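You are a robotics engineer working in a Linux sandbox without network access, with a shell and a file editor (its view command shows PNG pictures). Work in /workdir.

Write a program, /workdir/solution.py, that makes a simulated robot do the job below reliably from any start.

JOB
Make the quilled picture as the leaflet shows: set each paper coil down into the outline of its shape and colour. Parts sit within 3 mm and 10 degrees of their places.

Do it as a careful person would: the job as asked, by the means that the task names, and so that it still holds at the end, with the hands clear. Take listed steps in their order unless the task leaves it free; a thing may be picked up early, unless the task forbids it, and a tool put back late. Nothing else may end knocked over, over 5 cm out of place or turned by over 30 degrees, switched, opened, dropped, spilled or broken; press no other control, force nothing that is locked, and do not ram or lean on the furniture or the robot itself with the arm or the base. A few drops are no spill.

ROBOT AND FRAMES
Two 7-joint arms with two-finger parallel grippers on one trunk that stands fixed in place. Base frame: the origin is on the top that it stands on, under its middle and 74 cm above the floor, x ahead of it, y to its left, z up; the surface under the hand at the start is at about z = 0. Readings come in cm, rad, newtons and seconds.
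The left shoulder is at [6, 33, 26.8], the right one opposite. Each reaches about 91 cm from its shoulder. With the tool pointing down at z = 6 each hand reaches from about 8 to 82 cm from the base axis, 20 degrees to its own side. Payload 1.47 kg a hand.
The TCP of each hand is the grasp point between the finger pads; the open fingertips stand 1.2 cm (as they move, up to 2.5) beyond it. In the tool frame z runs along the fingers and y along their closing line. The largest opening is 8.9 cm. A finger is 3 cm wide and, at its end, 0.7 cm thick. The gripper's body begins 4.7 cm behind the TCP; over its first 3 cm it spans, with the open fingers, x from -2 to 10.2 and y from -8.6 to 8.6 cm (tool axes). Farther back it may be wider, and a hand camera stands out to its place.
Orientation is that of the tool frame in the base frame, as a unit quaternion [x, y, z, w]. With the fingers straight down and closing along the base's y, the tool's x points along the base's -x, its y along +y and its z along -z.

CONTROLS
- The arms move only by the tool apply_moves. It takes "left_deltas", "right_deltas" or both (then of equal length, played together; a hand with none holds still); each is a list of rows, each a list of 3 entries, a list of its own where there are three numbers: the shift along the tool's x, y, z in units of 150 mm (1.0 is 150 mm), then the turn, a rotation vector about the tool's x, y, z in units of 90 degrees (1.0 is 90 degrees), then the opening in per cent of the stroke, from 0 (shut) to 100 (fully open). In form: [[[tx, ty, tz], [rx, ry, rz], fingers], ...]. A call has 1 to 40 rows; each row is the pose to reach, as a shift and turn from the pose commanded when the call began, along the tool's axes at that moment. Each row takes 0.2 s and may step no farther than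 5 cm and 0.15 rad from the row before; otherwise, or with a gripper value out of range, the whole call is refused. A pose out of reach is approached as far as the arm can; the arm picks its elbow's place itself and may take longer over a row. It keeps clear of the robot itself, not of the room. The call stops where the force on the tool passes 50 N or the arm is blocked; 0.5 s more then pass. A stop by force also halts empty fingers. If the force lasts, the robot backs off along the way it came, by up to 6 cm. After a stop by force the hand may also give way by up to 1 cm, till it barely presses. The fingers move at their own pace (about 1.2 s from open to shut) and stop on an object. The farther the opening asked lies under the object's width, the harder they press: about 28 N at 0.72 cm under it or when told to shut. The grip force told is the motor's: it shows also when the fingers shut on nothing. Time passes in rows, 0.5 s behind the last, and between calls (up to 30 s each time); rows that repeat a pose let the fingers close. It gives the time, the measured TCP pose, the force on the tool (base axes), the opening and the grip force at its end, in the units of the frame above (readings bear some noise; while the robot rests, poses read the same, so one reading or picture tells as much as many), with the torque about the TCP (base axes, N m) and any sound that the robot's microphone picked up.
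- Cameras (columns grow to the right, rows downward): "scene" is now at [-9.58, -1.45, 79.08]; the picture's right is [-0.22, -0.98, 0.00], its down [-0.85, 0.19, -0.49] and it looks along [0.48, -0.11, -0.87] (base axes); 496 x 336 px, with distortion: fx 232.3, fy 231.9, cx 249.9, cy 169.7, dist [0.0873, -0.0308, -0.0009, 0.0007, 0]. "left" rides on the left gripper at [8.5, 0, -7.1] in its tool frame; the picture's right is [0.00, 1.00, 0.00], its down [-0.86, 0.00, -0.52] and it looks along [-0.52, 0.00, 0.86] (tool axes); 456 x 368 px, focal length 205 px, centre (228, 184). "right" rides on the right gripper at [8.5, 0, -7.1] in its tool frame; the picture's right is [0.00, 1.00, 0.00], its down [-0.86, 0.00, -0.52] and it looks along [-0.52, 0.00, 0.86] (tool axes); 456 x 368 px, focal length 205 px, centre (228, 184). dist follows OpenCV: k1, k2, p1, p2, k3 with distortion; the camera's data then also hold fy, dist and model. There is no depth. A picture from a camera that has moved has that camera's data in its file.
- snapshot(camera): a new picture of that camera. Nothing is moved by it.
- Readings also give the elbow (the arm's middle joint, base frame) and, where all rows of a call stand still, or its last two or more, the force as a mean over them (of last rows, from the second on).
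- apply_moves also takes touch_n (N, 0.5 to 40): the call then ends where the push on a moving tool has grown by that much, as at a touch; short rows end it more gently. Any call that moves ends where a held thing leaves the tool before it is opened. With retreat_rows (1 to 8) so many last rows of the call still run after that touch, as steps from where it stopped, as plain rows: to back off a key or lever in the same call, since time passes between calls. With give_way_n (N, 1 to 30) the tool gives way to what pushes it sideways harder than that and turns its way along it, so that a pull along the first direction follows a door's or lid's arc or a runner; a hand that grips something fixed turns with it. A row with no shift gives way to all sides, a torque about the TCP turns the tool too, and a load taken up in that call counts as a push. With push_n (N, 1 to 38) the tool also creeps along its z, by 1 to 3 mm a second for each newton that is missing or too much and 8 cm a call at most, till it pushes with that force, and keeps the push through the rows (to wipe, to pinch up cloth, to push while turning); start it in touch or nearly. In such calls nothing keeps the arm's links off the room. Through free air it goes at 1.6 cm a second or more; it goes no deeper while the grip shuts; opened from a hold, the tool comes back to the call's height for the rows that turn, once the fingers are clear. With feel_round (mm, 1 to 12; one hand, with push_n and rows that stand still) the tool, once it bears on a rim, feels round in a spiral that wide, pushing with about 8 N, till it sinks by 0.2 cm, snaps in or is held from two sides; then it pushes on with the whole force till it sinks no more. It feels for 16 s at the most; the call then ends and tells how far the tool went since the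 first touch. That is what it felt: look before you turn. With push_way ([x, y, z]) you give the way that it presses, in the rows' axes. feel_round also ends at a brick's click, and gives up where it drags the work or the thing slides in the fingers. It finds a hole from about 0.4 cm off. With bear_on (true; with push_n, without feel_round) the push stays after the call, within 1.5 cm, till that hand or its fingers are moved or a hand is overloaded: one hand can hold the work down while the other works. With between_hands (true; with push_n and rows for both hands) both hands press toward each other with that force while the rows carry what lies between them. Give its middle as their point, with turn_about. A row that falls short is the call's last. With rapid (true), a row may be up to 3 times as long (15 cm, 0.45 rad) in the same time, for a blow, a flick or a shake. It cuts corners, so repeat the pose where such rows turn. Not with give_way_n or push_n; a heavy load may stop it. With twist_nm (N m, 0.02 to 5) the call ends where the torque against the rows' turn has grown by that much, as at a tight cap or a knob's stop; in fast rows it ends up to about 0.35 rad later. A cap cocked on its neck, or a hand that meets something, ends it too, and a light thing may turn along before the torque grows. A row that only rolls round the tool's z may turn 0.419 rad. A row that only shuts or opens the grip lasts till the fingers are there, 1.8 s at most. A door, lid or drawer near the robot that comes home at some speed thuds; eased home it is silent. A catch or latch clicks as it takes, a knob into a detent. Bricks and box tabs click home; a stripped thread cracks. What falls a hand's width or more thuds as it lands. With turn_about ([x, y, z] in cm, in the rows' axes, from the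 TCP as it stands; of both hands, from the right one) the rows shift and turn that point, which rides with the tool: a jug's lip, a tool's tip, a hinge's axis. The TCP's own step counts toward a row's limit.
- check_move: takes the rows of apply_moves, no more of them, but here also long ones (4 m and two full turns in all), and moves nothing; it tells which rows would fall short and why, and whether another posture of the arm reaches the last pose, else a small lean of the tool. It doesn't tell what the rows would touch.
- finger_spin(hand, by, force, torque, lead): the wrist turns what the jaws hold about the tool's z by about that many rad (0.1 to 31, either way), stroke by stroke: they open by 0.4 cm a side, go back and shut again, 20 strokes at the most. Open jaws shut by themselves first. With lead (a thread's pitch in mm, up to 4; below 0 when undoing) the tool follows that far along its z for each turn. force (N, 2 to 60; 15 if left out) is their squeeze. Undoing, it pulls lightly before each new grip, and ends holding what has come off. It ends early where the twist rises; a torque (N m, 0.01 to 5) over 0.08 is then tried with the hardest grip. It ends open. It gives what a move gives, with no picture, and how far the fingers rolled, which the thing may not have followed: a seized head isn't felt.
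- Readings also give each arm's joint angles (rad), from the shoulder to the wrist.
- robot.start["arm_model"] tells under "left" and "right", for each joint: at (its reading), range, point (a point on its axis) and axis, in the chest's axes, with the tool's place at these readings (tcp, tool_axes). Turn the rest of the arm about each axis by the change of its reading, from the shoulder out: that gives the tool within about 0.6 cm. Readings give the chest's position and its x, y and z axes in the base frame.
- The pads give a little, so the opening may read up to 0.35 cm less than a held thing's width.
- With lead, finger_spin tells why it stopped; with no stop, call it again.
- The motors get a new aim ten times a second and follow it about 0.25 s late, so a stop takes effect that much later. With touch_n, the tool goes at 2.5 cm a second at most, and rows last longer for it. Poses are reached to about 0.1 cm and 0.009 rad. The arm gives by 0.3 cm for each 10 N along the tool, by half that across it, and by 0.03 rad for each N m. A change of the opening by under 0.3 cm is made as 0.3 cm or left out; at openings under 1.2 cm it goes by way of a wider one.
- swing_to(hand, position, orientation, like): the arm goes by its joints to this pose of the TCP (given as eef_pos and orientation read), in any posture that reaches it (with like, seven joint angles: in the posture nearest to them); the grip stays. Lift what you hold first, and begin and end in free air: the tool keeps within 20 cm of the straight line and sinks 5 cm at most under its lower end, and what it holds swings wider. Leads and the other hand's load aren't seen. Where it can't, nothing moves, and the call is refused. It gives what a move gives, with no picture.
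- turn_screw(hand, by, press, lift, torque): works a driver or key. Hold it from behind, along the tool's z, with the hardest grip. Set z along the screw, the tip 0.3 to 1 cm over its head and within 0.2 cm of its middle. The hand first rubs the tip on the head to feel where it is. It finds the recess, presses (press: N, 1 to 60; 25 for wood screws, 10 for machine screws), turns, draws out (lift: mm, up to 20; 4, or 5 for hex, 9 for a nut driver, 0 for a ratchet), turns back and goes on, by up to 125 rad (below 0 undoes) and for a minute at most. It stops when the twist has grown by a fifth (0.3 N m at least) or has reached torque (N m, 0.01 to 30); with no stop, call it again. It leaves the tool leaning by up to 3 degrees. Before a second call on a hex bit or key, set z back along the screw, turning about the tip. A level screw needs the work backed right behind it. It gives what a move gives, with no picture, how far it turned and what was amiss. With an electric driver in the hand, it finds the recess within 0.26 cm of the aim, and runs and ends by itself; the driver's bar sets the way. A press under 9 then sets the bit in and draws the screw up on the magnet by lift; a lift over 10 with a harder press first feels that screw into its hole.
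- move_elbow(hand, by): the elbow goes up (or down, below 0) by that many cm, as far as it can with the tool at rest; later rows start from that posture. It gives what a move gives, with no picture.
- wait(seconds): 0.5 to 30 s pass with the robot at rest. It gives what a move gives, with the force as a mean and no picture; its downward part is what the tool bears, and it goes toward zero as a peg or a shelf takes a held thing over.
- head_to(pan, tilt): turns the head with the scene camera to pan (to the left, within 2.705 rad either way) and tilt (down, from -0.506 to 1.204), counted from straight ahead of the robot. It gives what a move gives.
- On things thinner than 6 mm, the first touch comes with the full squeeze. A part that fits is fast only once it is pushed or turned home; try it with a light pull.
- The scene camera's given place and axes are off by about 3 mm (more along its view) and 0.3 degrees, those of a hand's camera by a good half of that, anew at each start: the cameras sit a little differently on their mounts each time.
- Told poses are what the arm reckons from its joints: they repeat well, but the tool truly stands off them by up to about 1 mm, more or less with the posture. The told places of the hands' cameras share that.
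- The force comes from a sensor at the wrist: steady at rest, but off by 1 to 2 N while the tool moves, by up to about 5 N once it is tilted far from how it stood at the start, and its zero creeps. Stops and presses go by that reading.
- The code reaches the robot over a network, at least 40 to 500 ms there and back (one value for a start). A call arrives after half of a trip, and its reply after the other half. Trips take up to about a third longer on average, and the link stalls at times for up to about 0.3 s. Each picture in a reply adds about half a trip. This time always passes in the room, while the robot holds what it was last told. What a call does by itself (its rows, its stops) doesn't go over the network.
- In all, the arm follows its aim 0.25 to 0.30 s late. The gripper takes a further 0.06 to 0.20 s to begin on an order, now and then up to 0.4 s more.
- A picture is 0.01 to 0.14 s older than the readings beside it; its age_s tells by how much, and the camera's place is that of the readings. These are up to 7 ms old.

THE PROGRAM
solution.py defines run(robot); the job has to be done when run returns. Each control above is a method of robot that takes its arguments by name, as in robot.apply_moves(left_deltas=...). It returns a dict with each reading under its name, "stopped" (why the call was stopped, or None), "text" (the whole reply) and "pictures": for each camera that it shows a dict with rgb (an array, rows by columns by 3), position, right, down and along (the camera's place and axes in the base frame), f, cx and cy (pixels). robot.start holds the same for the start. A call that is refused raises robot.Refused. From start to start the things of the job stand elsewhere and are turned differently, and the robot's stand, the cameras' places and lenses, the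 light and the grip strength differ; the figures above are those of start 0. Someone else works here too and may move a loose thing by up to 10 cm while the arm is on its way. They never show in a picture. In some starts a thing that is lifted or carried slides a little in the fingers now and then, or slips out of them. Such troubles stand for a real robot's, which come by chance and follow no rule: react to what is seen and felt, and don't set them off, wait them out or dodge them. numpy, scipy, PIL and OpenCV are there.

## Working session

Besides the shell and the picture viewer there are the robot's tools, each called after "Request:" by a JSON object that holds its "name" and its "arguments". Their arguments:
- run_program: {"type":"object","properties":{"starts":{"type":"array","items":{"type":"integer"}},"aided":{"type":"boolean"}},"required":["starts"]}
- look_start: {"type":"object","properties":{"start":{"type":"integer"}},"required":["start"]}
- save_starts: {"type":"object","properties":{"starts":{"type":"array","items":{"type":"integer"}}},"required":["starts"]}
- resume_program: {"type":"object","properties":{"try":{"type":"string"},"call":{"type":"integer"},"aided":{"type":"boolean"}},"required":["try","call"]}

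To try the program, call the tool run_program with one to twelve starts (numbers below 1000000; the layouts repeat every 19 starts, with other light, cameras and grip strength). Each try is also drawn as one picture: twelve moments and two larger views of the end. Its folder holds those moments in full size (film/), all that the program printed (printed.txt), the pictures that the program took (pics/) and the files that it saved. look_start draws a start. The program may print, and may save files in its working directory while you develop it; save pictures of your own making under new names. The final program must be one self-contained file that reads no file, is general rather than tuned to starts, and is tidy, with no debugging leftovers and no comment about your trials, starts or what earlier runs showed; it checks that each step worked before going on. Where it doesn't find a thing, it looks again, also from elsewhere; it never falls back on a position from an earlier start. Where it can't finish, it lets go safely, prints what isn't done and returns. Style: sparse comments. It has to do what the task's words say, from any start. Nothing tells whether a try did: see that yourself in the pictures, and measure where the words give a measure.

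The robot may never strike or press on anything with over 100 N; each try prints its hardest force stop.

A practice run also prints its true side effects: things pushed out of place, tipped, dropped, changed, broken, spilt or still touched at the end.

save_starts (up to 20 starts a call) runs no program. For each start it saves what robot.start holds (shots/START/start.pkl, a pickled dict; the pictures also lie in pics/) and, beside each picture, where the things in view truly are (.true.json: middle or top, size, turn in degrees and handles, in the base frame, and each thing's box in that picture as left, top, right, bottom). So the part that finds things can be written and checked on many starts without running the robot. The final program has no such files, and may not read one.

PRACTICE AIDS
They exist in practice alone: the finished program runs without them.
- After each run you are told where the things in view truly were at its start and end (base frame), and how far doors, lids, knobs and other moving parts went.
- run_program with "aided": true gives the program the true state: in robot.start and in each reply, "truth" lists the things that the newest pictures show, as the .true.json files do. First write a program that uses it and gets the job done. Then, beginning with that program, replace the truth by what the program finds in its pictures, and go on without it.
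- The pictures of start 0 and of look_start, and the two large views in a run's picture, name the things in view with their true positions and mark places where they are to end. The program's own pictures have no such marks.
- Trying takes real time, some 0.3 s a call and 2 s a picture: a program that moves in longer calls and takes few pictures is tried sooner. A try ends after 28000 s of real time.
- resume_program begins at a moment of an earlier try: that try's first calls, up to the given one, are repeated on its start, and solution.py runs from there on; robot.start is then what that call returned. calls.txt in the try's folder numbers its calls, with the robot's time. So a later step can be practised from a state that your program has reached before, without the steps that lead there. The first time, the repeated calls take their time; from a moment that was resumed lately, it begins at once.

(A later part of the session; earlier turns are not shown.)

```bash
cd /workdir && cat src/a_kit.py src/e_hand.py
```

```text
"""Makes the quilled picture: each coil is picked up, lined up by the hand camera and set into its outline.

Lengths are in cm and angles in rad. Poses are 4 x 4 matrices in the base frame unless named otherwise.
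"""
import contextlib
import copy
import itertools
import math
from collections import Counter, namedtuple
from functools import lru_cache

import cv2
import numpy as np
from scipy.spatial.transform import Rotation

# ---------------------------------------------------------------- the kit

Kind = namedtuple('Kind', 'form length width tint')
KINDS = {
    'brown': Kind('round', 2.28, 2.28, (0.457, 0.31, 0.233)),
    'orange': Kind('petal', 4.2, 2.0, (0.59, 0.289, 0.121)),
    'yellow': Kind('petal', 4.2, 2.0, (0.493, 0.40, 0.107)),
    'green': Kind('leaf', 4.2, 1.8, (0.26, 0.497, 0.243)),
    'purple': Kind('oval', 3.36, 1.28, (0.31, 0.215, 0.475)),
    'blue': Kind('wing', 3.35, 2.1, (0.16, 0.275, 0.565)),
    'pink': Kind('wing', 2.55, 1.6, (0.453, 0.224, 0.323)),
    'red': Kind('round', 1.68, 1.68, (0.625, 0.18, 0.195)),
}
LEAFLET_STEPS = (('brown',), ('orange',), ('yellow',), ('green',), ('purple',), ('pink', 'blue'), ('red',))

# Outlines in the board's frame: colour, centre of the widest part, and direction away from the point (degrees).
OUTLINES = [('brown', -4.8, 2.0, 0.0)] + [
    (('orange', 'yellow')[k % 2], -4.8 + 5.05 * math.cos(math.radians(22.5 + 45 * k)),
     2.0 + 5.05 * math.sin(math.radians(22.5 + 45 * k)), 22.5 + 45 * k) for k in range(8)] + [
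    ('green', -7.7, -6.6, -15.0), ('green', -1.7, -6.6, 15.0), ('purple', 6.6, 4.0, 75.0),
    ('blue', 3.907, 6.507, 137.2), ('blue', 10.186, 4.825, 12.8), ('pink', 3.628, 2.747, -157.2),
    ('pink', 8.548, 1.429, -52.8), ('red', 4.0, -4.0, 0.0), ('red', 7.3, -3.2, 0.0), ('red', 10.0, -5.4, 0.0)]

COIL_HEIGHT = 1.6
BOARD_SIZE, FRAME_WIDTH = (26.8, 20.8), 1.455
CANVAS_Z, RIM_Z, FRAME_Z = 2.1, 2.7, 2.62
RIM_OFFSET, RIM_HALF = 0.165, 0.115
TRAY_SIZE, TRAY_RIM_WIDTH = (29.8, 79.0), 0.7
MAT_Z, TRAY_RIM_Z = 0.5, 1.5
GREY, CANVAS, RIM = (0.333, 0.333, 0.333), (0.344, 0.338, 0.318), (0.43, 0.355, 0.215)
FRAME, WOOD, SHADED_BROWN = (0.44, 0.313, 0.247), (0.395, 0.343, 0.262), (0.52, 0.302, 0.178)


# ---------------------------------------------------------------- geometry

def wrap(angle):
    return (angle + math.pi) % (2 * math.pi) - math.pi


def unit(v):
    v = np.asarray(v, float)
    return v / (np.linalg.norm(v, axis=-1, keepdims=True) + 1e-9)


def rigid(shift=(0, 0, 0), turn=(0, 0, 0)):
    T = np.eye(4)
    T[:3, :3] = cv2.Rodrigues(np.array(turn, float))[0]
    T[:3, 3] = shift
    return T


def flat(x, y, z, yaw):
    return rigid((x, y, z), (0, 0, yaw))


def raised(T, height):
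    return rigid((0, 0, height)) @ T


def inverse(T):
    return np.linalg.inv(T)


def carry(T, points):
    return np.asarray(points, float) @ T[:3, :3].T + T[:3, 3]


def twist(T):
    return np.r_[T[:3, 3], Rotation.from_matrix(T[:3, :3]).as_rotvec()]


def heading(T):
    return math.atan2(T[1, 0], T[0, 0])


def lean(T):
    return math.acos(min(1.0, abs(T[2, 2])))


def apart(A, B):
    return float(np.linalg.norm(A[:2, 3] - B[:2, 3]))


def at_height(points, z):
    return np.c_[points[:, :2], np.full(len(points), z)]


def box(x0, x1, y0, y1, z0, z1):
    return np.array([(x, y, z) for z in (z0, z1) for x, y in ((x0, y0), (x1, y0), (x1, y1), (x0, y1))], float)


@lru_cache(maxsize=None)
def contour(colour, grow=0.0, count=0):
    """Points and normals round a coil's shape, about the centre of its widest part: corners, or evenly spaced."""
    form, length, width, _ = KINDS[colour]
    t = np.linspace(0, 1, 401)
    if form == 'leaf':
        x = length * (t - 0.5)
        radius = (length ** 2 + width ** 2) / (4 * width)
        side = np.c_[x, np.sqrt(radius ** 2 - x ** 2) - radius + width / 2]
    elif form in ('petal', 'wing'):
        r, reach = width / 2, length - width / 2
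        tangent = np.array([-r / reach, math.sqrt(1 - (r / reach) ** 2)])
        bulge = 0.28 * t * (1 - t) * (form == 'petal')
        side = np.vstack([r * np.c_[np.cos(np.pi * t), np.sin(np.pi * t)],
                          np.outer(1 - t, [-reach, 0]) + np.outer(r * t + bulge, tangent)])
    else:
        side = np.c_[length / 2 * np.cos(np.pi * t), width / 2 * np.sin(np.pi * t)]
    shape = np.vstack([side, side * [1, -1]])
    a = np.linspace(0, 2 * np.pi, 720 if count else 72, endpoint=False)
    normals = np.c_[np.cos(a), np.sin(a)]
    points = shape[(normals @ shape.T).argmax(1)] + grow * normals
    if count:
        ring = np.c_[points, normals][np.r_[:len(a), 0]]
        arc = np.r_[0, np.cumsum(np.linalg.norm(np.diff(ring[:, :2], axis=0), axis=1) + 1e-9)]
        ring = np.stack([np.interp((np.arange(count) + 0.5) * arc[-1] / count, arc, c) for c in ring.T], 1)
        points, normals = ring[:, :2], unit(ring[:, 2:])
    return at_height(points, 0), at_height(normals, 0)


@lru_cache(maxsize=None)
def prism(colour):
    ring = contour(colour)[0]
    return np.vstack([at_height(ring, -COIL_HEIGHT / 2), at_height(ring, COIL_HEIGHT / 2)])


def seat(index):
    """Pose of a coil that sits in its outline, in the board's frame."""
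    _, x, y, degrees = OUTLINES[index]
    return flat(x, y, CANVAS_Z + COIL_HEIGHT / 2, math.radians(degrees))


@lru_cache(maxsize=None)
def rim_lines():
    """Points along the middle of every rim's top, with their normals, in the board's frame."""
    points, normals = [], []
    for index, (colour, *_) in enumerate(OUTLINES):
        ring, out = contour(colour, RIM_OFFSET, int(8 + 8 * KINDS[colour].length))
        points.append(at_height(carry(seat(index), ring), RIM_Z))
        normals.append(out @ seat(index)[:3, :3].T)
    return np.vstack(points), np.vstack(normals)


CAMERA_MOUNT = rigid((8.51, 0, -7.035), (-0.4262, -0.4262, 1.5285))


def fingertip(opening):
    """How far the fingertips stand beyond the TCP."""
    return 2.48 - 1.28 * (max(opening - 1, 0) / 7.87) ** 2.8


def finger_boxes(opening):
    """The pads, the thicker roots and the links of both fingers, in the tool frame."""
    tip, half = fingertip(opening), opening / 2
    sizes = ((1.5, 0.0, 0.7, 0.0, 3.8), (1.5, 0.4, 1.3, 1.5, 4.0), (1.8, 0.0, 2.6, 3.2, 6.0), (1.8, 0.0, 6.0, 5.0, 8.0))
    return [box(-x, x, side * (half + y0), side * (half + y1), tip - z0, tip - z1)
            for x, y0, y1, z0, z1 in sizes for side in (1, -1)]


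# ---------------------------------------------------------------- the hands

STROKE = 8.87
TRAVEL_Z, SWING_Z = 7.8, 12.5
UPPER_ARM, FOREARM, WRIST_OFFSET, WRIST_LENGTH = 29.77, 35.11, 7.6, 24.67
NEAREST_WRIST, FARTHEST_WRIST = 14.0, 63.3
WRIST_TURN = math.radians(152)
ELBOW_ROOM = 49.5
POINT_DOWN = np.diag([1.0, -1.0, -1.0, 1.0])


def tool_pose(position, yaw, tilt=(0, 0)):
    """The tool pointing down with its camera toward yaw, then tilted by a level rotation vector."""
    return rigid(position, (tilt[0], tilt[1], 0)) @ rigid(turn=(0, 0, yaw)) @ POINT_DOWN


def yaw_and_tilt(tool):
    axis = np.cross((0, 0, -1), tool[:3, 2])
    tilt = unit(axis) * math.atan2(np.linalg.norm(axis), -tool[2, 2])
    return heading(rigid(turn=-tilt) @ tool), tilt[:2]


def backed_off(tool):
    """The tool drawn back along its own axis to the travel height."""
    return tool @ rigid((0, 0, min(-2.0, (TRAVEL_Z - tool[2, 3]) / tool[2, 2])))


def line(start, end, step):
    shift, turn = np.split(twist(inverse(start) @ end), 2)
    count = max(1, math.ceil(np.linalg.norm(shift) / step), math.ceil(np.linalg.norm(turn) / 0.1))
    return [start @ rigid(shift * k / count, turn * k / count) for k in range(1, count + 1)]


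def body_points(opening):
    """Points over the lower faces of the camera, the finger links, the gripper's body and the wrist, in the tool frame."""
    faces = ((7, 10.4, 2.2, -4.5), (-2.2, 2.2, 4.8 + opening / 2, -3.5), (-4, 4, 5.5, -7), (-5.5, 5.5, 5.5, -13))
    return np.array([(x, y, z) for x0, x1, half, z in faces for x in np.linspace(x0, x1, 3) for y in np.linspace(-half, half, 7)])


def hand_corners(opening):
    """Outermost points of the camera, the finger links, the body, the wrist and the fingertips, in the tool frame."""
    links, tips = 4.8 + opening / 2, 0.7 + opening / 2
    return np.vstack([box(7, 10.4, -2.2, 2.2, -4.5, -8), box(-2.2, 2.2, -links, links, -3.5, -8),
                      box(-4, 4, -5.5, 5.5, -7, -15), box(-6, 6, -6, 6, -20, -32), box(-1.5, 1.5, -tips, tips, 0, 2.5)])


def finger_points(opening):
    """Points over the end faces of both fingers and of their thicker roots, in the tool frame."""
    tip = fingertip(opening)
    across = [(0.0, tip), (0.35, tip), (0.7, tip), (1.0, tip - 1.5), (1.3, tip - 1.5), (2.6, tip - 3.2)]
    half = np.array([(x, opening / 2 + y, z) for x in np.linspace(-1.5, 1.5, 13) for y, z in across])
    return np.vstack([half, half * (1, -1, 1)])


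class Arm:
    """The chain of joints, to foresee how the arm will move."""

    def __init__(self, start, side):
        model = start['arm_model'][side]
        self.readings, self.axes = np.array(model['at']), unit(model['axis'])
        self.points = np.add(model['point'], start['chest position'])
        self.tool = rigid(np.add(model['tcp'], start['chest position']))
        self.tool[:3, :3] = Rotation.from_matrix(np.transpose(model['tool_axes'])).as_matrix()

    def posture(self, joints):
        """The tool's pose, and a point on each joint's axis with that axis."""
        T, points, axes = np.eye(4), [], []
        for point, axis, angle in zip(self.points, self.axes, joints - self.readings):
            points.append(carry(T, point))
            axes.append(T[:3, :3] @ axis)
            T = T @ rigid(point, axis * angle) @ rigid(-point)
        return T @ self.tool, np.array(points), np.array(axes)

    def follow(self, joints, poses, roll=None):
        """Joint angles along the poses, each by the least change; roll is the angle to bring the upper arm's own turn to."""
        track = [np.array(joints, float)]
        free = np.array([1, 1, roll is None, 1, 1, 1, 1])
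        for k, goal in enumerate(poses):
            joints = track[-1].copy()
            if roll is not None:
                joints[2] += (roll - joints[2]) / (len(poses) - k)
            for share in (0.5, 1.0):
                tool, points, axes = self.posture(joints)
                J = np.vstack([np.cross(axes, tool[:3, 3] - points).T / 100, axes.T]) * free
                error = np.r_[(goal[:3, 3] - tool[:3, 3]) / 100, twist(goal @ inverse(tool))[3:]]
                joints += share * J.T @ np.linalg.solve(J @ J.T + 1e-5 * np.eye(6), error)
            track.append(joints)
        return track[1:]


class Hand:
    def __init__(self, robot, side, table):
        self.robot, self.side, self.table = robot, side, table
        self.arm = Arm(robot.start, side)
        self.sign = 1 if side == 'left' else -1
        self.shoulder = np.array([6.0, 33.0 * self.sign, 26.8])
        self.correction, self.white = np.eye(4), None
        self.bias = np.zeros(3)
        self.opening = STROKE
        self.hold, self.parked = None, False
        self.read(robot.start)

    def read(self, reply):
        self.pose = rigid(self.bias + reply[self.side + '_eef_pos'],
                          Rotation.from_quat(reply[self.side + '_orientation']).as_rotvec())
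        self.width, self.squeeze = reply[self.side + '_gripper_width'], reply[self.side + '_grip_force']
        self.joints = reply[self.side + '_joint angles']
        self.stopped = reply['stopped']

    def snapshot(self):
        return self.robot.snapshot(camera=self.side)['pictures'][self.side]

    def look(self):
        view = View(self.snapshot(), self.white, self.correction, self.width)
        self.bias += 0.4 * np.clip(view.tool[:3, 3] - self.pose[:3, 3], -0.2, 0.2)
        self.pose = view.tool
        return view

    def grips(self):
        return self.squeeze > 4 and self.width > self.opening + 0.1

    # ------------------------------------------------------------ where the arm can go

    def bearing(self, point):
        return math.atan2(point[1] - self.shoulder[1], point[0] - self.shoulder[0])

    def across(self, point):
        """How far a point lies from the tray's middle toward this hand's own side."""
        return self.sign * carry(inverse(self.table.tray), point)[1]

    def turn(self, tool):
        """The wrist's turn: zero where the camera stands on the side away from the shoulder."""
        return wrap(yaw_and_tilt(tool)[0] - self.bearing(tool[:3, 3]))

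    def wrist(self, tool):
        """The wrist joint's direction and distance from the arm's upright axis, and its height over the shoulder."""
        flange = tool[:3, 3] - WRIST_LENGTH * tool[:3, 2] - self.shoulder
        way = unit(flange * (1, 1, 0))
        slope = math.atan2(-tool[:3, 2] @ way, -tool[2, 2])
        return way, flange @ way - WRIST_OFFSET * math.cos(slope), flange[2] + WRIST_OFFSET * math.sin(slope)

    def stretch(self, tool):
        return math.hypot(*self.wrist(tool)[1:])

    def cramped(self, tool):
        """By how much the tool is so near the shoulder that the arm folds up or puts its elbow to the right-hand wall."""
        way, radius, height = self.wrist(tool)
        span = math.hypot(radius, height)
        bend = math.acos(np.clip((UPPER_ARM ** 2 + span ** 2 - FOREARM ** 2) / (2 * UPPER_ARM * span), -1, 1))
        elbow = self.shoulder + UPPER_ARM * math.sin(math.atan2(radius, height) - bend) * way
        return max(NEAREST_WRIST - radius, self.toward_wall(elbow))

    def toward_wall(self, elbow):
        return -self.sign * self.across(elbow) - ELBOW_ROOM

    def strain(self, joints, poses):
        """By how much the elbow would come too near the wall on a route, or the upper arm or the wrist turn too far."""
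        return max(max(self.toward_wall(self.arm.posture(q)[1][3]) - 0.7, 10 * (abs(q[2]) - 1.0), 10 * (abs(q[6]) - 2.95))
                   for q in self.arm.follow(joints, poses))

    def reaches(self, tool, opening):
        return (abs(self.turn(tool)) <= WRIST_TURN and self.across(tool[:3, 3]) < 53 and self.stretch(tool) <= FARTHEST_WRIST
                and self.table.overhang(carry(tool, hand_corners(opening))) <= 0
                and max(self.cramped(tool), self.cramped(backed_off(tool))) <= 0)

    def fitted(self, position, turn, tilt=(0, 0), tight=-1.5, room=0.7):
        """The tool at this place and wrist turn, moved out from the shoulder and back from the leaflet as needed."""
        corners = hand_corners(max(self.opening, self.width))
        for _ in range(8):
            bearing = self.bearing(position)
            pose = tool_pose(position, bearing + turn, tilt)
            out, back = np.clip([self.cramped(pose) - tight, self.table.overhang(carry(pose, corners)) + room], 0, 4)
            if max(out, back) < 0.01:
                break
            position = position + out * np.array([math.cos(bearing), math.sin(bearing), 0]) - back * self.table.tray[:3, 0]
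        return pose

    def path(self, start, end):
        """Poses from start to end that unwind the wrist the right way and bend round the shoulder and the leaflet."""
        corners = hand_corners(max(self.opening, self.width))
        ends = np.array([np.r_[T[:3, 3], self.turn(T), yaw_and_tilt(T)[1], self.cramped(T),
                               -self.table.overhang(carry(T, corners))] for T in (start, end)])
        poses = []
        for t in np.linspace(0, 1, 61):
            state = ends[0] + t * (ends[1] - ends[0])
            spare = min(1.0, 8 * t, 8 * (1 - t))
            poses.append(self.fitted(state[:3], state[3], state[4:6], max(state[6], 0) - 1.3 * spare,
                                     min(state[7], 0) + 0.7 * spare))
        return poses

    def could_travel(self, end, last):
        dense = self.path(raised(self.pose, max(0.0, TRAVEL_Z - self.pose[2, 3])), end)
        reply = self.robot.check_move(**{self.side + '_deltas': self.rows(dense[10::10] + [last])})
        return 'every row is in reach' in reply['text']

    # ------------------------------------------------------------ moving

    def rows(self, poses):
        back = inverse(self.pose)
        rows, last = [], np.zeros(3)
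        for pose in poses:
            step = twist(back @ pose)
            other_way = step[3:] - 2 * np.pi * unit(step[3:])
            last = min(step[3:], other_way, key=lambda turn: np.linalg.norm(turn - last))
            rows.append([(step[:3] / 15).tolist(), (last / (np.pi / 2)).tolist(), 100 * self.opening / STROKE])
        return rows

    def play(self, poses, **options):
        for k in range(0, len(poses), 40):
            self.read(self.robot.apply_moves(**{self.side + '_deltas': self.rows(poses[k:k + 40])}, **options))
            if self.stopped:
                break

    def slide(self, end, step=1.5):
        self.play(line(self.pose, end, step))

    def set_opening(self, opening):
        self.opening = float(np.clip(opening, 0, STROKE))
        self.play([self.pose])

    def route(self, start, end, quick):
        poses = []
        if start[2, 3] < TRAVEL_Z - 0.3:
            poses = line(start, raised(start, TRAVEL_Z - start[2, 3]), 1.4)
            start = poses[-1]
            poses.append(start)
        dense = self.path(start, end)
        steps = np.array([twist(inverse(a) @ b) for a, b in zip(dense, dense[1:])])
        effort = np.maximum(np.linalg.norm(steps[:, :3], axis=1) / 4.4,
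                            np.linalg.norm(steps[:, 3:], axis=1) / (0.24 if quick else 0.135))
        done = np.r_[0, np.cumsum(effort + 1e-6)]
        ease = min(0.35, done[-1] / 3)
        marks = np.r_[np.linspace(ease, done[-1] - ease, math.ceil(done[-1] - 2 * ease) + 1), done[-1]]
        for place in np.interp(marks, done, np.arange(len(dense))):
            k = min(int(place), len(steps) - 1)
            poses.append(dense[k] @ rigid(*np.split(steps[k] * (place - k), 2)))
        return poses

    def straighten(self, end):
        """Swings the elbow, which drifts aside as the hand moves about, to where the way to a pose strains the arm least."""
        place = np.r_[self.pose[:2, 3], max(self.pose[2, 3], SWING_Z)]
        ways = [self.route(self.pose, self.fitted(place, self.turn(self.pose), tight=-out), False) for out in (3, 6, 9)]
        self.play(min(ways, key=lambda way: round(max(0.0, self.strain(self.joints, way)), 1)))
        pose = self.fitted(self.pose[:3, 3], np.clip(self.sign * self.joints[6], -2.2, 2.2), tight=-3.0)
        way, onward = line(self.pose, pose, 2.0) + [pose] * 8, self.route(pose, end, True)
        postures = [self.arm.follow(self.joints, way, roll)[-1] for roll in np.arange(-0.6, 0.61, 0.2)]
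        like = min(postures, key=lambda q: max(self.strain(q, [pose] + onward), -3.0) + abs(q[2]))
        with contextlib.suppress(self.robot.Refused):
            self.read(self.robot.swing_to(hand=self.side, position=pose[:3, 3].tolist(), like=like.tolist(),
                                          orientation=Rotation.from_matrix(pose[:3, :3]).as_quat().tolist()))

    def travel(self, end):
        """Rises clear of the coils and goes to a pose at or above the travel height; tells whether it got there."""
        quick = self.hold is None
        near = np.abs(twist(inverse(self.pose) @ end) / (3, 3, 3, 0.3, 0.3, 0.3)).max() < 1
        if not near and self.strain(self.joints, self.route(self.pose, end, quick)) > 0:
            self.straighten(end)
        self.play(self.route(self.pose, end, quick), rapid=quick)
        miss = twist(inverse(self.pose) @ end)
        return np.linalg.norm(miss[:3]) < 0.8 and np.linalg.norm(miss[3:]) < 0.06
```

```bash
cd /workdir && cat src/f_plan.py
```

```text
# ---------------------------------------------------------------- choosing a grip

Grasp = namedtuple('Grasp', 'cost coil hand tool width opening hold plain')
Target = namedtuple('Target', 'cost outline rest')
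RELEASE = 0.45
DRAWN_BACK = rigid((0, 0, -1.8))
LEAST_GAP = 0.18
DETOUR_COST = 25.0
CROSSING = 14.0


def clearance(obstacles, tool, opening, but=None):
    points = carry(tool, finger_points(opening))
    return min(block.gap(points) for block in obstacles if but is None or block.owner is not but)


def tightness(gap):
    return 25 * max(0.0, 0.7 - gap) ** 2 + 40 * (gap < LEAST_GAP)


def nearby(obstacles, point):
    return [block for block in obstacles if block.gap(np.array([[point[0], point[1], -9.0]])) < 7]


def among(tool, poses, distance, turn):
    return any(apart(tool, T) < distance and np.abs(tool - T)[:3, :3].max() < turn for T in poses)


def travel_cost(hand, start, end):
    return max(apart(start, end) / 22, abs(hand.turn(start) - hand.turn(end)) / 0.8)


def leaning(direction, degrees):
    return math.radians(degrees) * np.array([-math.sin(direction), math.cos(direction)])


def needed_lean(hand, point):
    """The least outward lean of the tool, in degrees, that keeps the wrist far enough from the arm's own base."""
    bearing = hand.bearing(point)
    for degrees in [0] + list(range(4, 40, 2)):
        tool = tool_pose(point, bearing, leaning(bearing, degrees)) @ rigid((0, 0, -2.4))
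        if max(hand.cramped(tool), hand.cramped(backed_off(tool))) < (-0.8 if degrees else 0.0):
            break
    return degrees


def by_faces(hold):
    return abs(hold[1, 2]) > 0.72


def settled(hold):
    """A coil's pose in the tool frame once the flat pads have squared it up."""
    axis = hold[:3, 2]
    return nudged(hold, np.r_[0, 0, 0, np.cross(axis, unit(axis * ((0, 1, 0) if by_faces(hold) else (1, 0, 1))))])


def approaches(coil, hand):
    """Attitudes of the tool, at the coil's place, with their costs."""
    point = coil.pose[:3, 3]
    bearing, least = hand.bearing(point), needed_lean(hand, point)
    along = math.atan2(coil.pose[1, 2], coil.pose[0, 2]) + np.pi / 2 if coil.lying else heading(coil.pose)
    for extra in (0, 6, 12) if least else (0,):
        for degrees in range(0, 360, 15):
            askew = degrees % 180 != 0 and (coil.lying or KINDS[coil.colour].form != 'round')
            yield tool_pose(point, along + math.radians(degrees), leaning(bearing, least + extra)), 2 * askew + extra / 2


def finger_places(coil, faces):
    """Shifts of the fingers across their width, and depths beyond the line of contact, each with its cost."""
    shifts, depths = {0: 0, 0.5: 0.6, -0.5: 0.6, 0.95: 2.5, -0.95: 2.5}, {0.8: 0, 0.42: 5}
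    if faces:
        return shifts | {1.3: 6, -1.3: 6, 2.0: 10, -2.0: 10}, {0.45: 0, 0.8: 4, 1.2: 10, 0.25: 12}
    if coil.lying:
        return {0.8: 0, 0.3: 4}, {0.42: 0, 0.25: 4}
    return (shifts | {1.3: 8, -1.3: 8}, depths | {0.25: 12}) if coil.examined else (shifts, depths)


def grasps(coil, hand):
    """Ways for the hand to take a coil by its upper part; a lying one is taken by its ends or by its faces."""
    body = np.linspace(*coil.solid.reshape(2, -1, 3), 9)
    pointed = KINDS[coil.colour].form in ('petal', 'wing')
    for axes, cost in approaches(coil, hand):
        roll = abs(axes[:3, 1] @ coil.pose[:3, 2])
        faces = roll > 0.72
        if faces != coil.lying and (faces or pointed):
            continue
        rings = carry(inverse(axes), body)
        edge = np.array([ring[ring[:, 2].argmin()] for ring in rings[::8]]) if faces else rings[4 if coil.lying else -1]
        one, other = edge[edge[:, 1].argmin()], edge[edge[:, 1].argmax()]
        width = other[1] - one[1]
        turning = abs(other[0] - one[0]) > 0.2 * width
        plain = lean(axes) < 0.02 and not coil.examined and not turning
        cost += (15 if coil.examined else 40) * math.sqrt(max(0.0, min(roll ** 2, 1 - roll ** 2)))
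        cost += 25 * turning + 4 * max(0.0, abs(hand.turn(axes)) - 2.2) + 16 * (faces and not pointed)
        cost += 8 * (width > max(KINDS[coil.colour].width, COIL_HEIGHT) + 0.4)
        shifts, depths = finger_places(coil, faces)
        for shift, depth in itertools.product(shifts, depths):
            x, z = (one[0] + other[0]) / 2 + shift, max(one[2], other[2]) + depth
            between = rings[(rings[..., 2] < z + 0.1) & (np.abs(rings[..., 0] - x) < 1.7)]
            if len(between) < 6 or between[:, 2].min() > z - 0.2:
                continue
            span = np.r_[between[:, 1], one[1], other[1]]
            tool = axes @ rigid((x, (span.min() + span.max()) / 2, z - fingertip(width)))
            repeats = sum(apart(tool, old) < 1 and abs(wrap(heading(tool) - heading(old))) < 0.4 for old in coil.failed)
            hold = settled(inverse(tool) @ coil.pose)
            for spare, extra in ((1.1, 0), (0.6, 2.5)):
                yield Grasp(cost + shifts[shift] + depths[depth] + extra + 12 * repeats, coil, hand, tool, width,
                            np.ptp(span) + spare, hold, plain)


def twins(colour):
    """Turns about its own axis after which a coil looks the same."""
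    step = {'round': 20, 'leaf': 180, 'oval': 180}.get(KINDS[colour].form, 360)
    return [flat(0, 0, 0, math.radians(degrees)) for degrees in range(0, 360, step)]


def setting_poses(hold, opening):
    """Tool poses that put the held coil on the mat over the origin: upright first, then less and less so."""
    axis = hold.pose[:3, 2] * math.copysign(1, hold.pose[:3, 2] @ (0.5, 0, -1))
    needed = math.acos(min(1.0, -axis[2]))
    angles = [min(needed, 1.05)] + [angle for angle in (0.92, 0.8, 0.65, 0.45, 0.25, 0.0) if angle < needed]
    for angle in (0.94, -0.94, 0.86, -0.86, 0.0) if by_faces(hold.pose) else angles:
        attitude = POINT_DOWN @ rigid(turn=angle * unit(np.cross(axis, (0, 0, -1))))
        bottom = carry(attitude, hold.solid)[:, 2].min()
        lowest = min(bottom, carry(attitude, finger_points(opening))[:, 2].min())
        if bottom - lowest < 0.8 or angle == 0:
            yield rigid(np.r_[-carry(attitude, hold.pose[:3, 3])[:2], MAT_Z - lowest]) @ attitude


class Planner:
    """Weighs grips and outlines against each other for the table as it lies now; costs are roughly seconds."""

    def __init__(self, table):
        self.table = table
        self.obstacles = table.obstacles()
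        self.round_outline = {}

    def has_room(self, hand, tool, opening):
        """Whether the arm reaches a pose with the hand's body and camera clear of all that is on the table."""
        points = carry(tool, body_points(opening))
        low = points[points[:, 2] < 5.0]
        clear = not len(low) or all(block.gap(low) > (1.4 if block.top > MAT_Z + 0.1 else 0.1) for block in self.obstacles)
        return clear and hand.reaches(tool, opening)

    def target(self, hand, colour, hold, width, start):
        """The best empty outline for a coil held like this, or None."""
        options = []
        for index in self.table.empty_outlines(colour):
            rest = self.table.board @ seat(index)
            for twin in twins(colour):
                tool = rest @ twin @ inverse(hold)
                cost = travel_cost(hand, start, tool) + 4 * max(0.0, abs(hand.turn(tool)) - 2.2)
                options.append((cost + 0.5 * max(0.0, hand.stretch(tool) - 56), index, twin, tool))
        best = None
        for cost, index, twin, tool in sorted(options, key=lambda option: option[0]):
            if best and cost >= best.cost:
                break
            if not hand.reaches(tool, width + RELEASE):
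                continue
            if index not in self.round_outline:
                self.round_outline[index] = nearby(self.obstacles, tool[:3, 3])
            blocks = self.round_outline[index]
            gap = min(clearance(blocks, tool, width), clearance(blocks, tool, width + RELEASE))
            beside = [block for block in blocks if block.owner]
            cost += tightness(clearance(beside, tool, width + RELEASE)) if beside else 0
            if gap > LEAST_GAP and (not best or cost < best.cost):
                best = Target(cost, index, seat(index) @ twin)
        return best

    def grasp(self, coils, hands, barred=()):
        """The best grip on any of the coils, and whether it also serves to set the coil into an outline."""
        options = []
        for coil in coils:
            blocks = nearby(self.obstacles, coil.pose[:3, 3])
            for hand in hands:
                if hand.across(coil.pose[:3, 3]) > -CROSSING:
                    options += [(g.cost + 3 * hand.parked + 0.6 * travel_cost(hand, hand.pose, g.tool), g, blocks)
                                for g in grasps(coil, hand)]
        best = (np.inf, None, False)
        for cost, g, blocks in sorted(options, key=lambda option: option[0]):
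            if cost + 1 >= best[0]:
                break
            if among(g.tool, barred, 2, 0.08):
                continue
            gap = min(clearance(blocks, g.tool, opening, g.coil) for opening in (g.width, g.opening))
            if gap > -0.2 and self.has_room(g.hand, g.tool, g.opening):
                target = g.plain and self.target(g.hand, g.coil.colour, g.hold, g.width, g.tool)
                cost += tightness(gap) + (target.cost if target else DETOUR_COST)
                best = min(best, (cost, g, bool(target)), key=lambda option: option[0])
        return best[1:]

    def free_places(self, hand):
        blocks = [block for block in self.obstacles if block.top > MAT_Z + 0.1]
        options = []
        for x, y in itertools.product(np.arange(-11, 11.1, 1.5), np.arange(-36, 36.1, 1.5)):
            point = carry(self.table.tray, (x, y, 0))
            room = min(block.gap(point[None] - (0, 0, 9)) for block in blocks)
            if room > 3.3 and hand.sign * y > -CROSSING and hand.cramped(tool_pose(point + (0, 0, TRAVEL_Z), 0)) < -1.5:
                cost = apart(rigid(point), hand.pose) / 20 + 1.5 * max(0.0, 5 - room) + max(0.0, abs(y) - 22) / 8
                options.append((cost, point))
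        return [point for _, point in sorted(options, key=lambda option: option[0])]

    def spot(self, hand, hands, barred):
        """A tool pose that puts the held coil on a free part of the mat, handy for what comes next; or None."""
        hold, places, opening = hand.hold, self.free_places(hand), hand.width + hand.hold.spare
        for setting in setting_poses(hold, opening):
            options = []
            for point in places:
                tools = [flat(*point, math.radians(degrees)) @ setting for degrees in range(0, 360, 30)]
                for tool in sorted(tools, key=lambda tool: abs(hand.turn(tool) - 0.6 * hand.turn(hand.pose))):
                    if tool[:3, 2] @ hand.wrist(tool)[0] > 0.35 - 0.9 * (lean(tool) > 0.6) or among(tool, barred, 6, 0.4):
                        continue
                    if self.has_room(hand, tool, opening) and self.has_room(hand, tool @ DRAWN_BACK, opening):
                        options.append(tool)
                        if self.grasp([hold.put_down(tool)], hands)[1]:
                            return tool
                if len(options) > 60:
                    break
            if options:
                return options[0]
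        return None
```

```bash
cd /workdir && cat src/g_job.py
```

```text
# ---------------------------------------------------------------- the job

# Places to look from: x and y in the tray's frame, height, and the direction in which the camera stands out (degrees).
VIEWPOINTS = ((0, 22, 15, 90), (9, 10, 14, 180), (-8, 24, 16, 0), (-13, 8, 16, 0), (0, 0, 13, 90), (-6, 40, 18, 0),
              (4, 38, 16, -90), (10, 26, 16, 180))
PARKING = (3, 38, 15, 90)
HEAD_POSES = ((0.0, 1.05), (0.45, 1.0), (-0.45, 1.0), (0.0, 0.75))
IN_HAND = (0.15, 0.05, 0.02, 1e-4, 1e-4, 0.08)
TILTED = (0.15, 0.1, 0.2, 0.03, 0.1, 0.15)
NUDGES = ((0, 0), (-0.07, 0), (0, 0.07), (0, -0.07), (0.07, 0))


class Stuck(Exception):
    pass


class Hold:
    """A coil between the fingers: its pose in the tool frame, whether that is exact, and its latest picture."""

    def __init__(self, colour, pose, exact, view):
        self.colour, self.pose, self.exact, self.view = colour, pose, exact, view
        self.solid = carry(pose, prism(colour))
        self.spare = 0.2 if by_faces(pose) else 1.0

    def slid(self, view):
        before, self.view = self.view, view.from_tool()
        shift, match = displacement(before, self.view, self.colour, self.pose)
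        return np.abs(shift).max() > 0.07 or match < 0.3

    def put_down(self, tool):
        """The coil as it will rest on the mat when let go with the tool in this pose."""
        T = tool @ self.pose
        righted = rigid(turn=lean(T) * unit(np.cross(T[:3, 2], (0, 0, T[2, 2])))) @ T
        return Coil(self.colour, flat(T[0, 3], T[1, 3], MAT_Z + COIL_HEIGHT / 2, heading(righted)), 30.0)


class Job:
    def __init__(self, robot):
        self.robot = robot
        self.table = Table(None, None)
        self.hands = [Hand(robot, side, self.table) for side in ('left', 'right')]
        self.misses = Counter()

    def over_tray(self, hand, x, y, z, yaw):
        """A tool pose given in the tray's frame, mirrored for the right hand."""
        position = carry(self.table.tray, (x, hand.sign * y, z))
        return hand.fitted(position, np.clip(wrap(hand.sign * math.radians(yaw) - hand.bearing(position)), -2.4, 2.4))

    def park(self, hand):
        for _ in range(3):
            if hand.parked:
                return
            hand.parked = hand.travel(self.over_tray(hand, *PARKING))
        if not hand.parked:
            raise Stuck(f'the {hand.side} hand does not get out of the way')

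    def make_room(self, hand):
        """Only one hand at a time works over the tray."""
        self.park(self.hands[hand is self.hands[0]])
        hand.parked = False

    def hand_for(self, point):
        return max(self.hands, key=lambda hand: hand.across(point) + 2 * CROSSING * (not hand.parked))

    # ------------------------------------------------------------ finding things

    def find_board(self):
        picture = self.robot.start['pictures']['scene']
        for pan, tilt in HEAD_POSES + ((None, None),):
            view = View(picture, np.median(picture['rgb']))
            board, _ = search_board(view, (33, 0), 28, 0.35, np.radians(np.arange(0, 360, 5)))
            board, match = search_board(view, board[:2, 3], 1.5, 0.2, fan(board, 4, 1))
            white = canvas_white(view, board)
            if match > 0.4 and white is not None:
                self.table.board, self.table.tray = board, search_tray(View(picture, white), board)
                return
            if pan is not None:
                self.robot.head_to(pan=pan, tilt=tilt)
                picture = self.robot.snapshot(camera='scene')['pictures']['scene']
        raise Stuck('the board is not in sight')

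    def calibrate(self, hand):
        """Learns the hand camera's colours and true place from pictures of the board all round."""
        shots = []
        turns = np.radians([-135, -45, 45, 135]) * (-1 if hand.turn(hand.pose) > 0 else 1)
        for turn in np.r_[turns, turns[::-1] * 0.8, turns * 0.6]:
            hand.travel(hand.fitted(self.table.board[:3, 3] + (0, 0, 9.5), turn))
            picture = hand.snapshot()
            view = View(picture, np.median(picture['rgb']), opening=hand.width)
            board = track_board(view, self.table.board)
            white = canvas_white(view, board)
            if white is None:
                continue
            view = View(picture, white, opening=hand.width)
            board = fit_board(view, board, view.cover((), 3))
            if board is not None:
                self.table.board = level(board)
                shots = [shot for shot in shots if apart(shot[3], board) < 1.2] + [(picture, white, view, board)]
            if len(shots) == 4:
                pictures, whites, views, boards = zip(*shots)
                hand.white = np.median(whites, 0)
                hand.correction, self.table.board = fit_mount(views, boards)
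                return [View(picture, hand.white, hand.correction, hand.width) for picture in pictures]
        raise Stuck(f'the {hand.side} camera does not make out the board')

    def prepare(self):
        self.find_board()
        views = []
        for hand in self.hands:
            hand.opening = 3.0
        for hand in self.hands:
            self.make_room(hand)
            views += self.calibrate(hand)
            hand.travel(self.over_tray(hand, *VIEWPOINTS[0]))
            views.append(hand.look())
            self.park(hand)
            views.append(hand.look())
        self.table.tray = fit_tray(views, self.table.tray)
        for view in views:
            self.table.update(view)

    def see_board(self, hand, view):
        """The board's exact pose in a picture taken over it, or None; follows the board if it has been moved."""
        table = self.table
        held = [carry(view.tool, hand.hold.solid)] if hand.hold else []
        board = fit_board(view, table.board, table.screen(view, held))
        if board is None and table.on_board(view.tool[:3, 3]):
            before, table.board = table.board, track_board(view, table.board)
            board = fit_board(view, table.board, table.screen(view, held))
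            table.board = before
        if board is not None:
            table.board = level(board)
        return board

    def look(self, hand):
        view = hand.look()
        self.see_board(hand, view)
        self.table.update(view, [carry(view.tool, hand.hold.solid)] if hand.hold else [])
        return view

    def look_round(self, hand, point, height):
        """Three pictures of a place from different sides."""
        self.make_room(hand)
        hand.opening, views = 7.0, []
        for turn in np.array([-1.7, 0, 1.7]) * (-1 if hand.turn(hand.pose) > 0 else 1):
            hand.travel(hand.fitted(np.r_[point[:2], height], turn))
            views.append(self.look(hand))
        return views

    def examine(self, colour, point):
        """Finds out how a coil lies that is not standing plainly on the mat, somewhere near a point."""
        for _ in range(3):
            coil = self.table.locate(self.look_round(self.hand_for(point), point, 9.5), colour, point)
            if coil is None or apart(coil.pose, rigid(point)) < 4:
                return
            coil.doubt()
            point = coil.pose[:3, 3]

    def wanted(self, colours):
        """Loose coils to take next: any that lie on the board come before those of these colours."""
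        coils = [coil for coil in self.table.coils if len(coil.failed) < 6]
        return ([coil for coil in coils if self.table.on_board(coil.pose[:3, 3]) and coil.distance < 25]
                or [coil for coil in coils if coil.colour in colours])

    def search(self, colours):
        for hand in sorted(self.hands, key=lambda hand: hand.parked):
            self.make_room(hand)
            hand.opening = 6.0
            for viewpoint in VIEWPOINTS:
                hand.travel(self.over_tray(hand, *viewpoint))
                self.look(hand)
                if self.wanted(colours):
                    return
        for colour, x in itertools.product(colours, (-6, 6)):
            if not self.wanted(colours):
                self.examine(colour, carry(self.table.board, (x, 0, 0)))

    # ------------------------------------------------------------ picking

    def choose(self, coils, barred):
        """The best grip that the arm can reach without meeting the robot itself."""
        planner = Planner(self.table)
        for _ in range(40):
            grasp = planner.grasp(coils, self.hands, barred)[0]
            if grasp is None:
                break
            self.make_room(grasp.hand)
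            nearest = min(apart(grasp.tool, rigid(hand.shoulder)) for hand in self.hands)
            if (lean(grasp.tool) < 0.02 and nearest > 25) or grasp.hand.could_travel(backed_off(grasp.tool), grasp.tool):
                return grasp
            barred.append(grasp.tool)
        return None

    def pick(self, colours):
        """Takes up a loose coil; gives the hand that holds it, or None."""
        table, barred, seen = self.table, [], None
        for _ in range(16):
            if not self.wanted(colours):
                self.search(colours)
            coils = self.wanted(colours)
            if not coils:
                return None
            doubtful = [coil for coil in coils if table.doubtful(coil)]
            if doubtful:
                self.examine(doubtful[0].colour, doubtful[0].pose[:3, 3])
                continue
            neighbours = [other for other in table.coils if 0 < apart(other.pose, coils[0].pose) < 5]
            grasp = self.choose(coils, barred) or self.choose(neighbours, barred)
            if grasp is None:
                coil = coils[0]
                coil.failed += [coil.pose] * 2
                coil.doubt()
                continue
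            hand, coil, above = grasp.hand, grasp.coil, backed_off(grasp.tool)
            offset = twist(inverse(hand.pose) @ above)
            hand.opening = grasp.opening
            if seen == (hand, coil) and np.linalg.norm(offset[:3]) < 1.3 and np.linalg.norm(offset[3:]) < 0.3:
                if self.grip(grasp):
                    return hand
                coil.failed.append(grasp.tool)
                coil.examined = False
            if not hand.travel(above):
                barred.append(grasp.tool)
            view = self.look(hand)
            seen = (hand, coil) if coil.examined or coil.view is view else None
            if not seen:
                coil.doubt()
        return None

    def grip(self, grasp):
        hand, coil = grasp.hand, grasp.coil
        above, near = backed_off(grasp.tool), grasp.tool @ rigid((0, 0, -1.4))
        hand.play(line(hand.pose, above, 0.7) + line(above, near, 1.5) + line(near, grasp.tool, 0.5), touch_n=6)
        if np.linalg.norm(hand.pose[:3, 3] - grasp.tool[:3, 3]) < 0.35:
            hand.set_opening(grasp.width - 0.4)
            while not grasp.plain and not hand.grips() and hand.opening > min(KINDS[coil.colour].width, COIL_HEIGHT) - 0.4:
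                hand.set_opening(hand.opening - 0.5)
            if hand.grips():
                view = hand.look().from_tool()
                guess = settled(inverse(hand.pose) @ coil.pose)
                guess[1, 3] = grasp.hold[1, 3]
                pose, agree = fit_coil([view], coil.colour, guess, IN_HAND if grasp.plain else TILTED, reaches=(3, 1.5, 1.5))
                exact = grasp.plain and agree > 0.45 and abs(hand.width - grasp.width) < 0.2
                hand.hold = Hold(coil.colour, pose, exact, view)
                self.table.coils.remove(coil)
                return True
            hand.set_opening(grasp.opening)
        hand.slide(backed_off(hand.pose))
        return False

    # ------------------------------------------------------------ putting down

    def still_holds(self, hand):
        """If the coil has left the fingers, looks for it where it fell."""
        if hand.grips():
            return True
        colour, hand.hold = hand.hold.colour, None
        self.examine(colour, hand.pose[:3, 3])
        return False

    def let_go(self, hand, spare):
        hand.set_opening(hand.width + spare)
        hand.hold = None
        clear = hand.pose @ DRAWN_BACK
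        hand.play(line(hand.pose, clear, 0.6) + line(clear, raised(clear, max(0.0, TRAVEL_Z - clear[2, 3])), 1.5))

    def place(self, hand):
        """Sets the held coil into an outline; where that can't be done from this grip, stands it on the mat."""
        table, hold = self.table, hand.hold
        for _ in range(7):
            target = hold.exact and Planner(table).target(hand, hold.colour, hold.pose, hand.width, hand.pose)
            if not target:
                break
            hand.travel(raised(table.board @ target.rest @ inverse(hold.pose), 2.4))
            if not self.still_holds(hand):
                return
            view = hand.look()
            if hold.slid(view):
                break
            board = self.see_board(hand, view)
            if board is None:
                hand.travel(raised(hand.pose, 5.0))
                view = hand.look()
                board = self.see_board(hand, view)
            if board is None or apart(board @ target.rest, view.tool @ hold.pose) > 1.0:
                continue
            rest = level(board) @ target.rest
            rest[:3, 3] = (board @ target.rest)[:3, 3]
            nudge = carry(board @ seat(target.outline), NUDGES[self.misses[target.outline] % len(NUDGES)] + (0,))
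            down = self.insert(hand, rigid(nudge - rest[:3, 3]) @ rest @ inverse(hold.pose))
            if down and self.seated(hand, target):
                self.let_go(hand, RELEASE)
                table.filled.add(target.outline)
                if table.vacant(target.outline, [self.look(hand)]):
                    table.filled.remove(target.outline)
                    self.examine(hold.colour, rest[:3, 3])
                return
            self.misses[target.outline] += 1
            hand.slide(raised(hand.pose, 1.2), 0.6)
            if down:
                break
        self.set_down(hand)

    def insert(self, hand, goal):
        """Lowers the coil into the outline; tells whether it went all the way down."""
        high, low, rim = raised(goal, hand.pose[2, 3] - goal[2, 3]), raised(goal, 1.0), raised(goal, 0.8)
        hand.play(line(hand.pose, high, 0.5) + line(high, low, 0.5), touch_n=5)
        if not hand.stopped:
            hand.play([low, rim] + line(rim, raised(goal, -0.15), 0.12), touch_n=4)
        return hand.pose[2, 3] - goal[2, 3] < 0.22 and hand.grips()

    def seated(self, hand, target):
        """Whether the coil has come down inside its outline without tipping or sliding in the fingers."""
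        view = hand.look()
        self.see_board(hand, view)
        inside = apart(self.table.board @ target.rest, view.tool @ hand.hold.pose) < 0.3
        return not hand.hold.slid(view) and inside

    def over_free_place(self, hand):
        """Carries the coil over a free part of the mat; gives the pose in which to let go, or None if it was lost."""
        barred = []
        for _ in range(12):
            if not self.still_holds(hand):
                return None
            goal = Planner(self.table).spot(hand, self.hands, barred)
            if goal is None:
                break
            above, coil = raised(goal, max(4.0, TRAVEL_Z - goal[2, 3])), hand.hold.put_down(goal)
            if (lean(goal) < 0.3 or hand.could_travel(above, goal)) and hand.travel(above) and hand.grips():
                self.look(hand)
                if all(apart(other.pose, coil.pose) > 4.0 for other in self.table.coils):
                    return goal
            barred.append(goal)
        raise Stuck('the mat has no free place')

    def set_down(self, hand):
        goal = self.over_free_place(hand)
        if goal is None:
            return
        self.table.coils.append(hand.hold.put_down(goal))
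        near = raised(goal, 1.6)
        hand.play(line(hand.pose, near, 1.2) + line(near, raised(goal, -0.5), 0.17), touch_n=4)
        self.let_go(hand, hand.hold.spare)

    # ------------------------------------------------------------ the whole picture

    def do_step(self, step):
        for _ in range(6 + 4 * sum(len(self.table.empty_outlines(colour)) for colour in step)):
            colours = [colour for colour in step if self.table.empty_outlines(colour)]
            hand = colours and self.pick(colours)
            if not hand:
                return
            if hand.hold.colour in colours:
                self.place(hand)
            else:
                self.set_down(hand)

    def inspect(self):
        """Looks the picture over; outlines that have lost their coil count as empty again."""
        centre = self.table.board[:3, 3]
        views = self.look_round(self.hand_for(centre), centre, 12.0)
        self.table.filled -= {index for index in self.table.filled if self.table.vacant(index, views)}

    def make_picture(self):
        self.prepare()
        for _ in range(3):
            for step in LEAFLET_STEPS:
                self.do_step(step)
            self.inspect()
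            if len(self.table.filled) == len(OUTLINES):
                return
            for coil in self.table.coils:
                coil.failed = coil.failed[-2:]

    def clear_hands(self):
        for hand in sorted(self.hands, key=lambda hand: hand.hold is None):
            if hand.hold:
                try:
                    self.set_down(hand)
                except (Stuck, self.robot.Refused):
                    hand.play(line(hand.pose, raised(hand.pose, 3.0 - hand.pose[2, 3]), 0.4), touch_n=4)
                    self.let_go(hand, 1.0)
            if self.table.tray is not None:
                with contextlib.suppress(Stuck, self.robot.Refused):
                    self.park(hand)


def run(robot):
    job = Job(robot)
    try:
        job.make_picture()
    except (Stuck, robot.Refused) as reason:
        print('Stopped early:', reason)
    finally:
        job.clear_hands()
    empty = [OUTLINES[i][0] for i in range(len(OUTLINES)) if i not in job.table.filled]
    print('Not done, these outlines are still empty: ' + ', '.join(empty) if empty else 'All coils sit in their outlines.')
```

Request:
{"name": "run_program", "arguments": {"starts": [1,12], "aided": true}}

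```text
start 1: the program ran to its end; ended at 545 s after 348 calls; force stops 0; side effects: none; picture: runs/021_start1/film.png
truly, at the start (base frame, cm): framed quilling board middle [35.4, 7.0, 1.6], turned -90.0 degrees; brown round coil middle [39.0, 40.9, 1.3], turned -94.0 degrees; orange petal coil middle [31.7, -26.8, 1.3], turned 113.0 degrees; yellow petal coil middle [49.4, 20.1, 1.3], turned 114.0 degrees; orange petal coil middle [45.8, 33.6, 1.3], turned 107.0 degrees; yellow petal coil middle [32.1, 26.6, 1.3], turned -96.0 degrees; orange petal coil middle [38.5, -19.7, 1.3], turned 89.0 degrees; yellow petal coil middle [38.5, -26.9, 1.3], turned -82.0 degrees; orange petal coil middle [45.4, -12.6, 1.3], turned 68.0 degrees; yellow petal coil middle [31.8, -12.4, 1.3], turned -88.0 degrees; green leaf coil middle [38.9, 26.5, 1.3], turned 78.0 degrees; green leaf coil middle [25.4, 33.8, 1.3], turned -71.0 degrees; purple oval coil middle [45.3, -19.8, 1.3], turned 68.0 degrees; blue wing coil middle [13.4, -23.6, 0.8], turned 24.0 degrees; blue wing coil middle [37.2, -14.4, 1.3], turned -60.0 degrees; pink wing coil middle [39.0, 33.7, 1.3], turned -104.0 degrees
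truly, at the end (base frame, cm): framed quilling board middle [35.4, 7.0, 1.6], turned -90.0 degrees; brown round coil middle [39.0, 40.9, 1.3], turned -94.0 degrees; orange petal coil middle [31.7, -26.8, 1.3], turned 113.0 degrees; yellow petal coil middle [49.4, 20.1, 1.3], turned 114.0 degrees; orange petal coil middle [45.8, 33.6, 1.3], turned 107.0 degrees; yellow petal coil middle [31.0, 26.7, 1.3], turned 153.0 degrees; orange petal coil middle [38.6, -19.7, 1.3], turned 89.0 degrees; yellow petal coil middle [38.5, -26.9, 1.3], turned -82.0 degrees; orange petal coil middle [45.4, -12.5, 1.3], turned 68.0 degrees; yellow petal coil middle [31.8, -12.4, 1.3], turned -88.0 degrees; green leaf coil middle [32.6, 40.5, 1.4], turned 0.0 degrees; green leaf coil middle [25.4, 33.8, 1.3], turned -71.0 degrees; purple oval coil middle [27.0, -22.0, 1.3], turned 180.0 degrees; blue wing coil middle [13.4, -23.6, 0.8], turned 24.0 degrees; blue wing coil middle [32.1, -20.3, 1.3], turned -35.0 degrees; pink wing coil middle [39.0, 33.7, 1.3], turned -104.0 degrees
Not done, these outlines are still empty: brown, orange, yellow, orange, yellow, orange, yellow, orange, yellow, green, green, purple, blue, blue, pink, pink, red, red, red
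{'EXAMINE': 16, 'set_down': 16, '] swing': 13} sim 544s cpu 42s calls 349

start 12: the program ran to its end; ended at 542 s after 330 calls; force stops 0; side effects: none; picture: runs/021_start12/film.png
truly, at the start (base frame, cm): framed quilling board middle [30.7, 9.2, 1.6], turned -177.0 degrees; brown round coil middle [34.0, 41.1, 1.3], turned -94.0 degrees; orange petal coil middle [26.7, -26.7, 1.3], turned 113.0 degrees; yellow petal coil middle [39.7, 25.2, 1.3], turned -118.0 degrees; orange petal coil middle [40.8, 33.8, 1.3], turned 107.0 degrees; yellow petal coil middle [27.1, 26.7, 1.3], turned -96.0 degrees; orange petal coil middle [33.5, -19.5, 1.3], turned 89.0 degrees; yellow petal coil middle [33.5, -26.7, 1.3], turned -82.0 degrees; orange petal coil middle [40.3, -6.5, 1.3], turned 90.0 degrees; yellow petal coil middle [26.8, -12.3, 1.3], turned -88.0 degrees; green leaf coil middle [32.7, 24.0, 1.3], turned -161.0 degrees; green leaf coil middle [20.4, 34.0, 1.3], turned -71.0 degrees; purple oval coil middle [40.3, -19.6, 1.3], turned 68.0 degrees; blue wing coil middle [16.6, -29.9, 1.3], turned -93.0 degrees; blue wing coil middle [36.1, -13.3, 1.3], turned -15.0 degrees; pink wing coil middle [34.0, 33.9, 1.3], turned -104.0 degrees
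truly, at the end (base frame, cm): framed quilling board middle [30.7, 9.2, 1.6], turned -177.0 degrees; brown round coil middle [34.0, 41.1, 1.3], turned -94.0 degrees; orange petal coil middle [26.7, -26.7, 1.3], turned 113.0 degrees; yellow petal coil middle [39.7, 25.2, 1.3], turned -118.0 degrees; orange petal coil middle [40.8, 33.8, 1.3], turned 107.0 degrees; yellow petal coil middle [25.3, 21.7, 1.3], turned -31.0 degrees; orange petal coil middle [33.5, -19.5, 1.3], turned 89.0 degrees; yellow petal coil middle [33.5, -26.7, 1.3], turned -82.0 degrees; orange petal coil middle [40.3, -6.5, 1.3], turned 90.0 degrees; yellow petal coil middle [26.8, -12.3, 1.3], turned -88.0 degrees; green leaf coil middle [20.4, 34.0, 1.3], turned -71.0 degrees; purple oval coil middle [21.1, -7.6, 1.3], turned 89.0 degrees; blue wing coil middle [16.7, -29.9, 1.3], turned -93.0 degrees; blue wing coil middle [26.7, -20.2, 1.3], turned -35.0 degrees; pink wing coil middle [34.2, 33.7, 1.3], turned -103.0 degrees; pink wing coil middle [21.6, -14.5, 1.1], turned 46.0 degrees
Not done, these outlines are still empty: brown, orange, yellow, orange, yellow, orange, yellow, orange, yellow, green, green, purple, blue, blue, pink, pink, red, red, red
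{'EXAMINE': 16, 'set_down': 16, '] swing': 7} sim 542s cpu 40s calls 331
```

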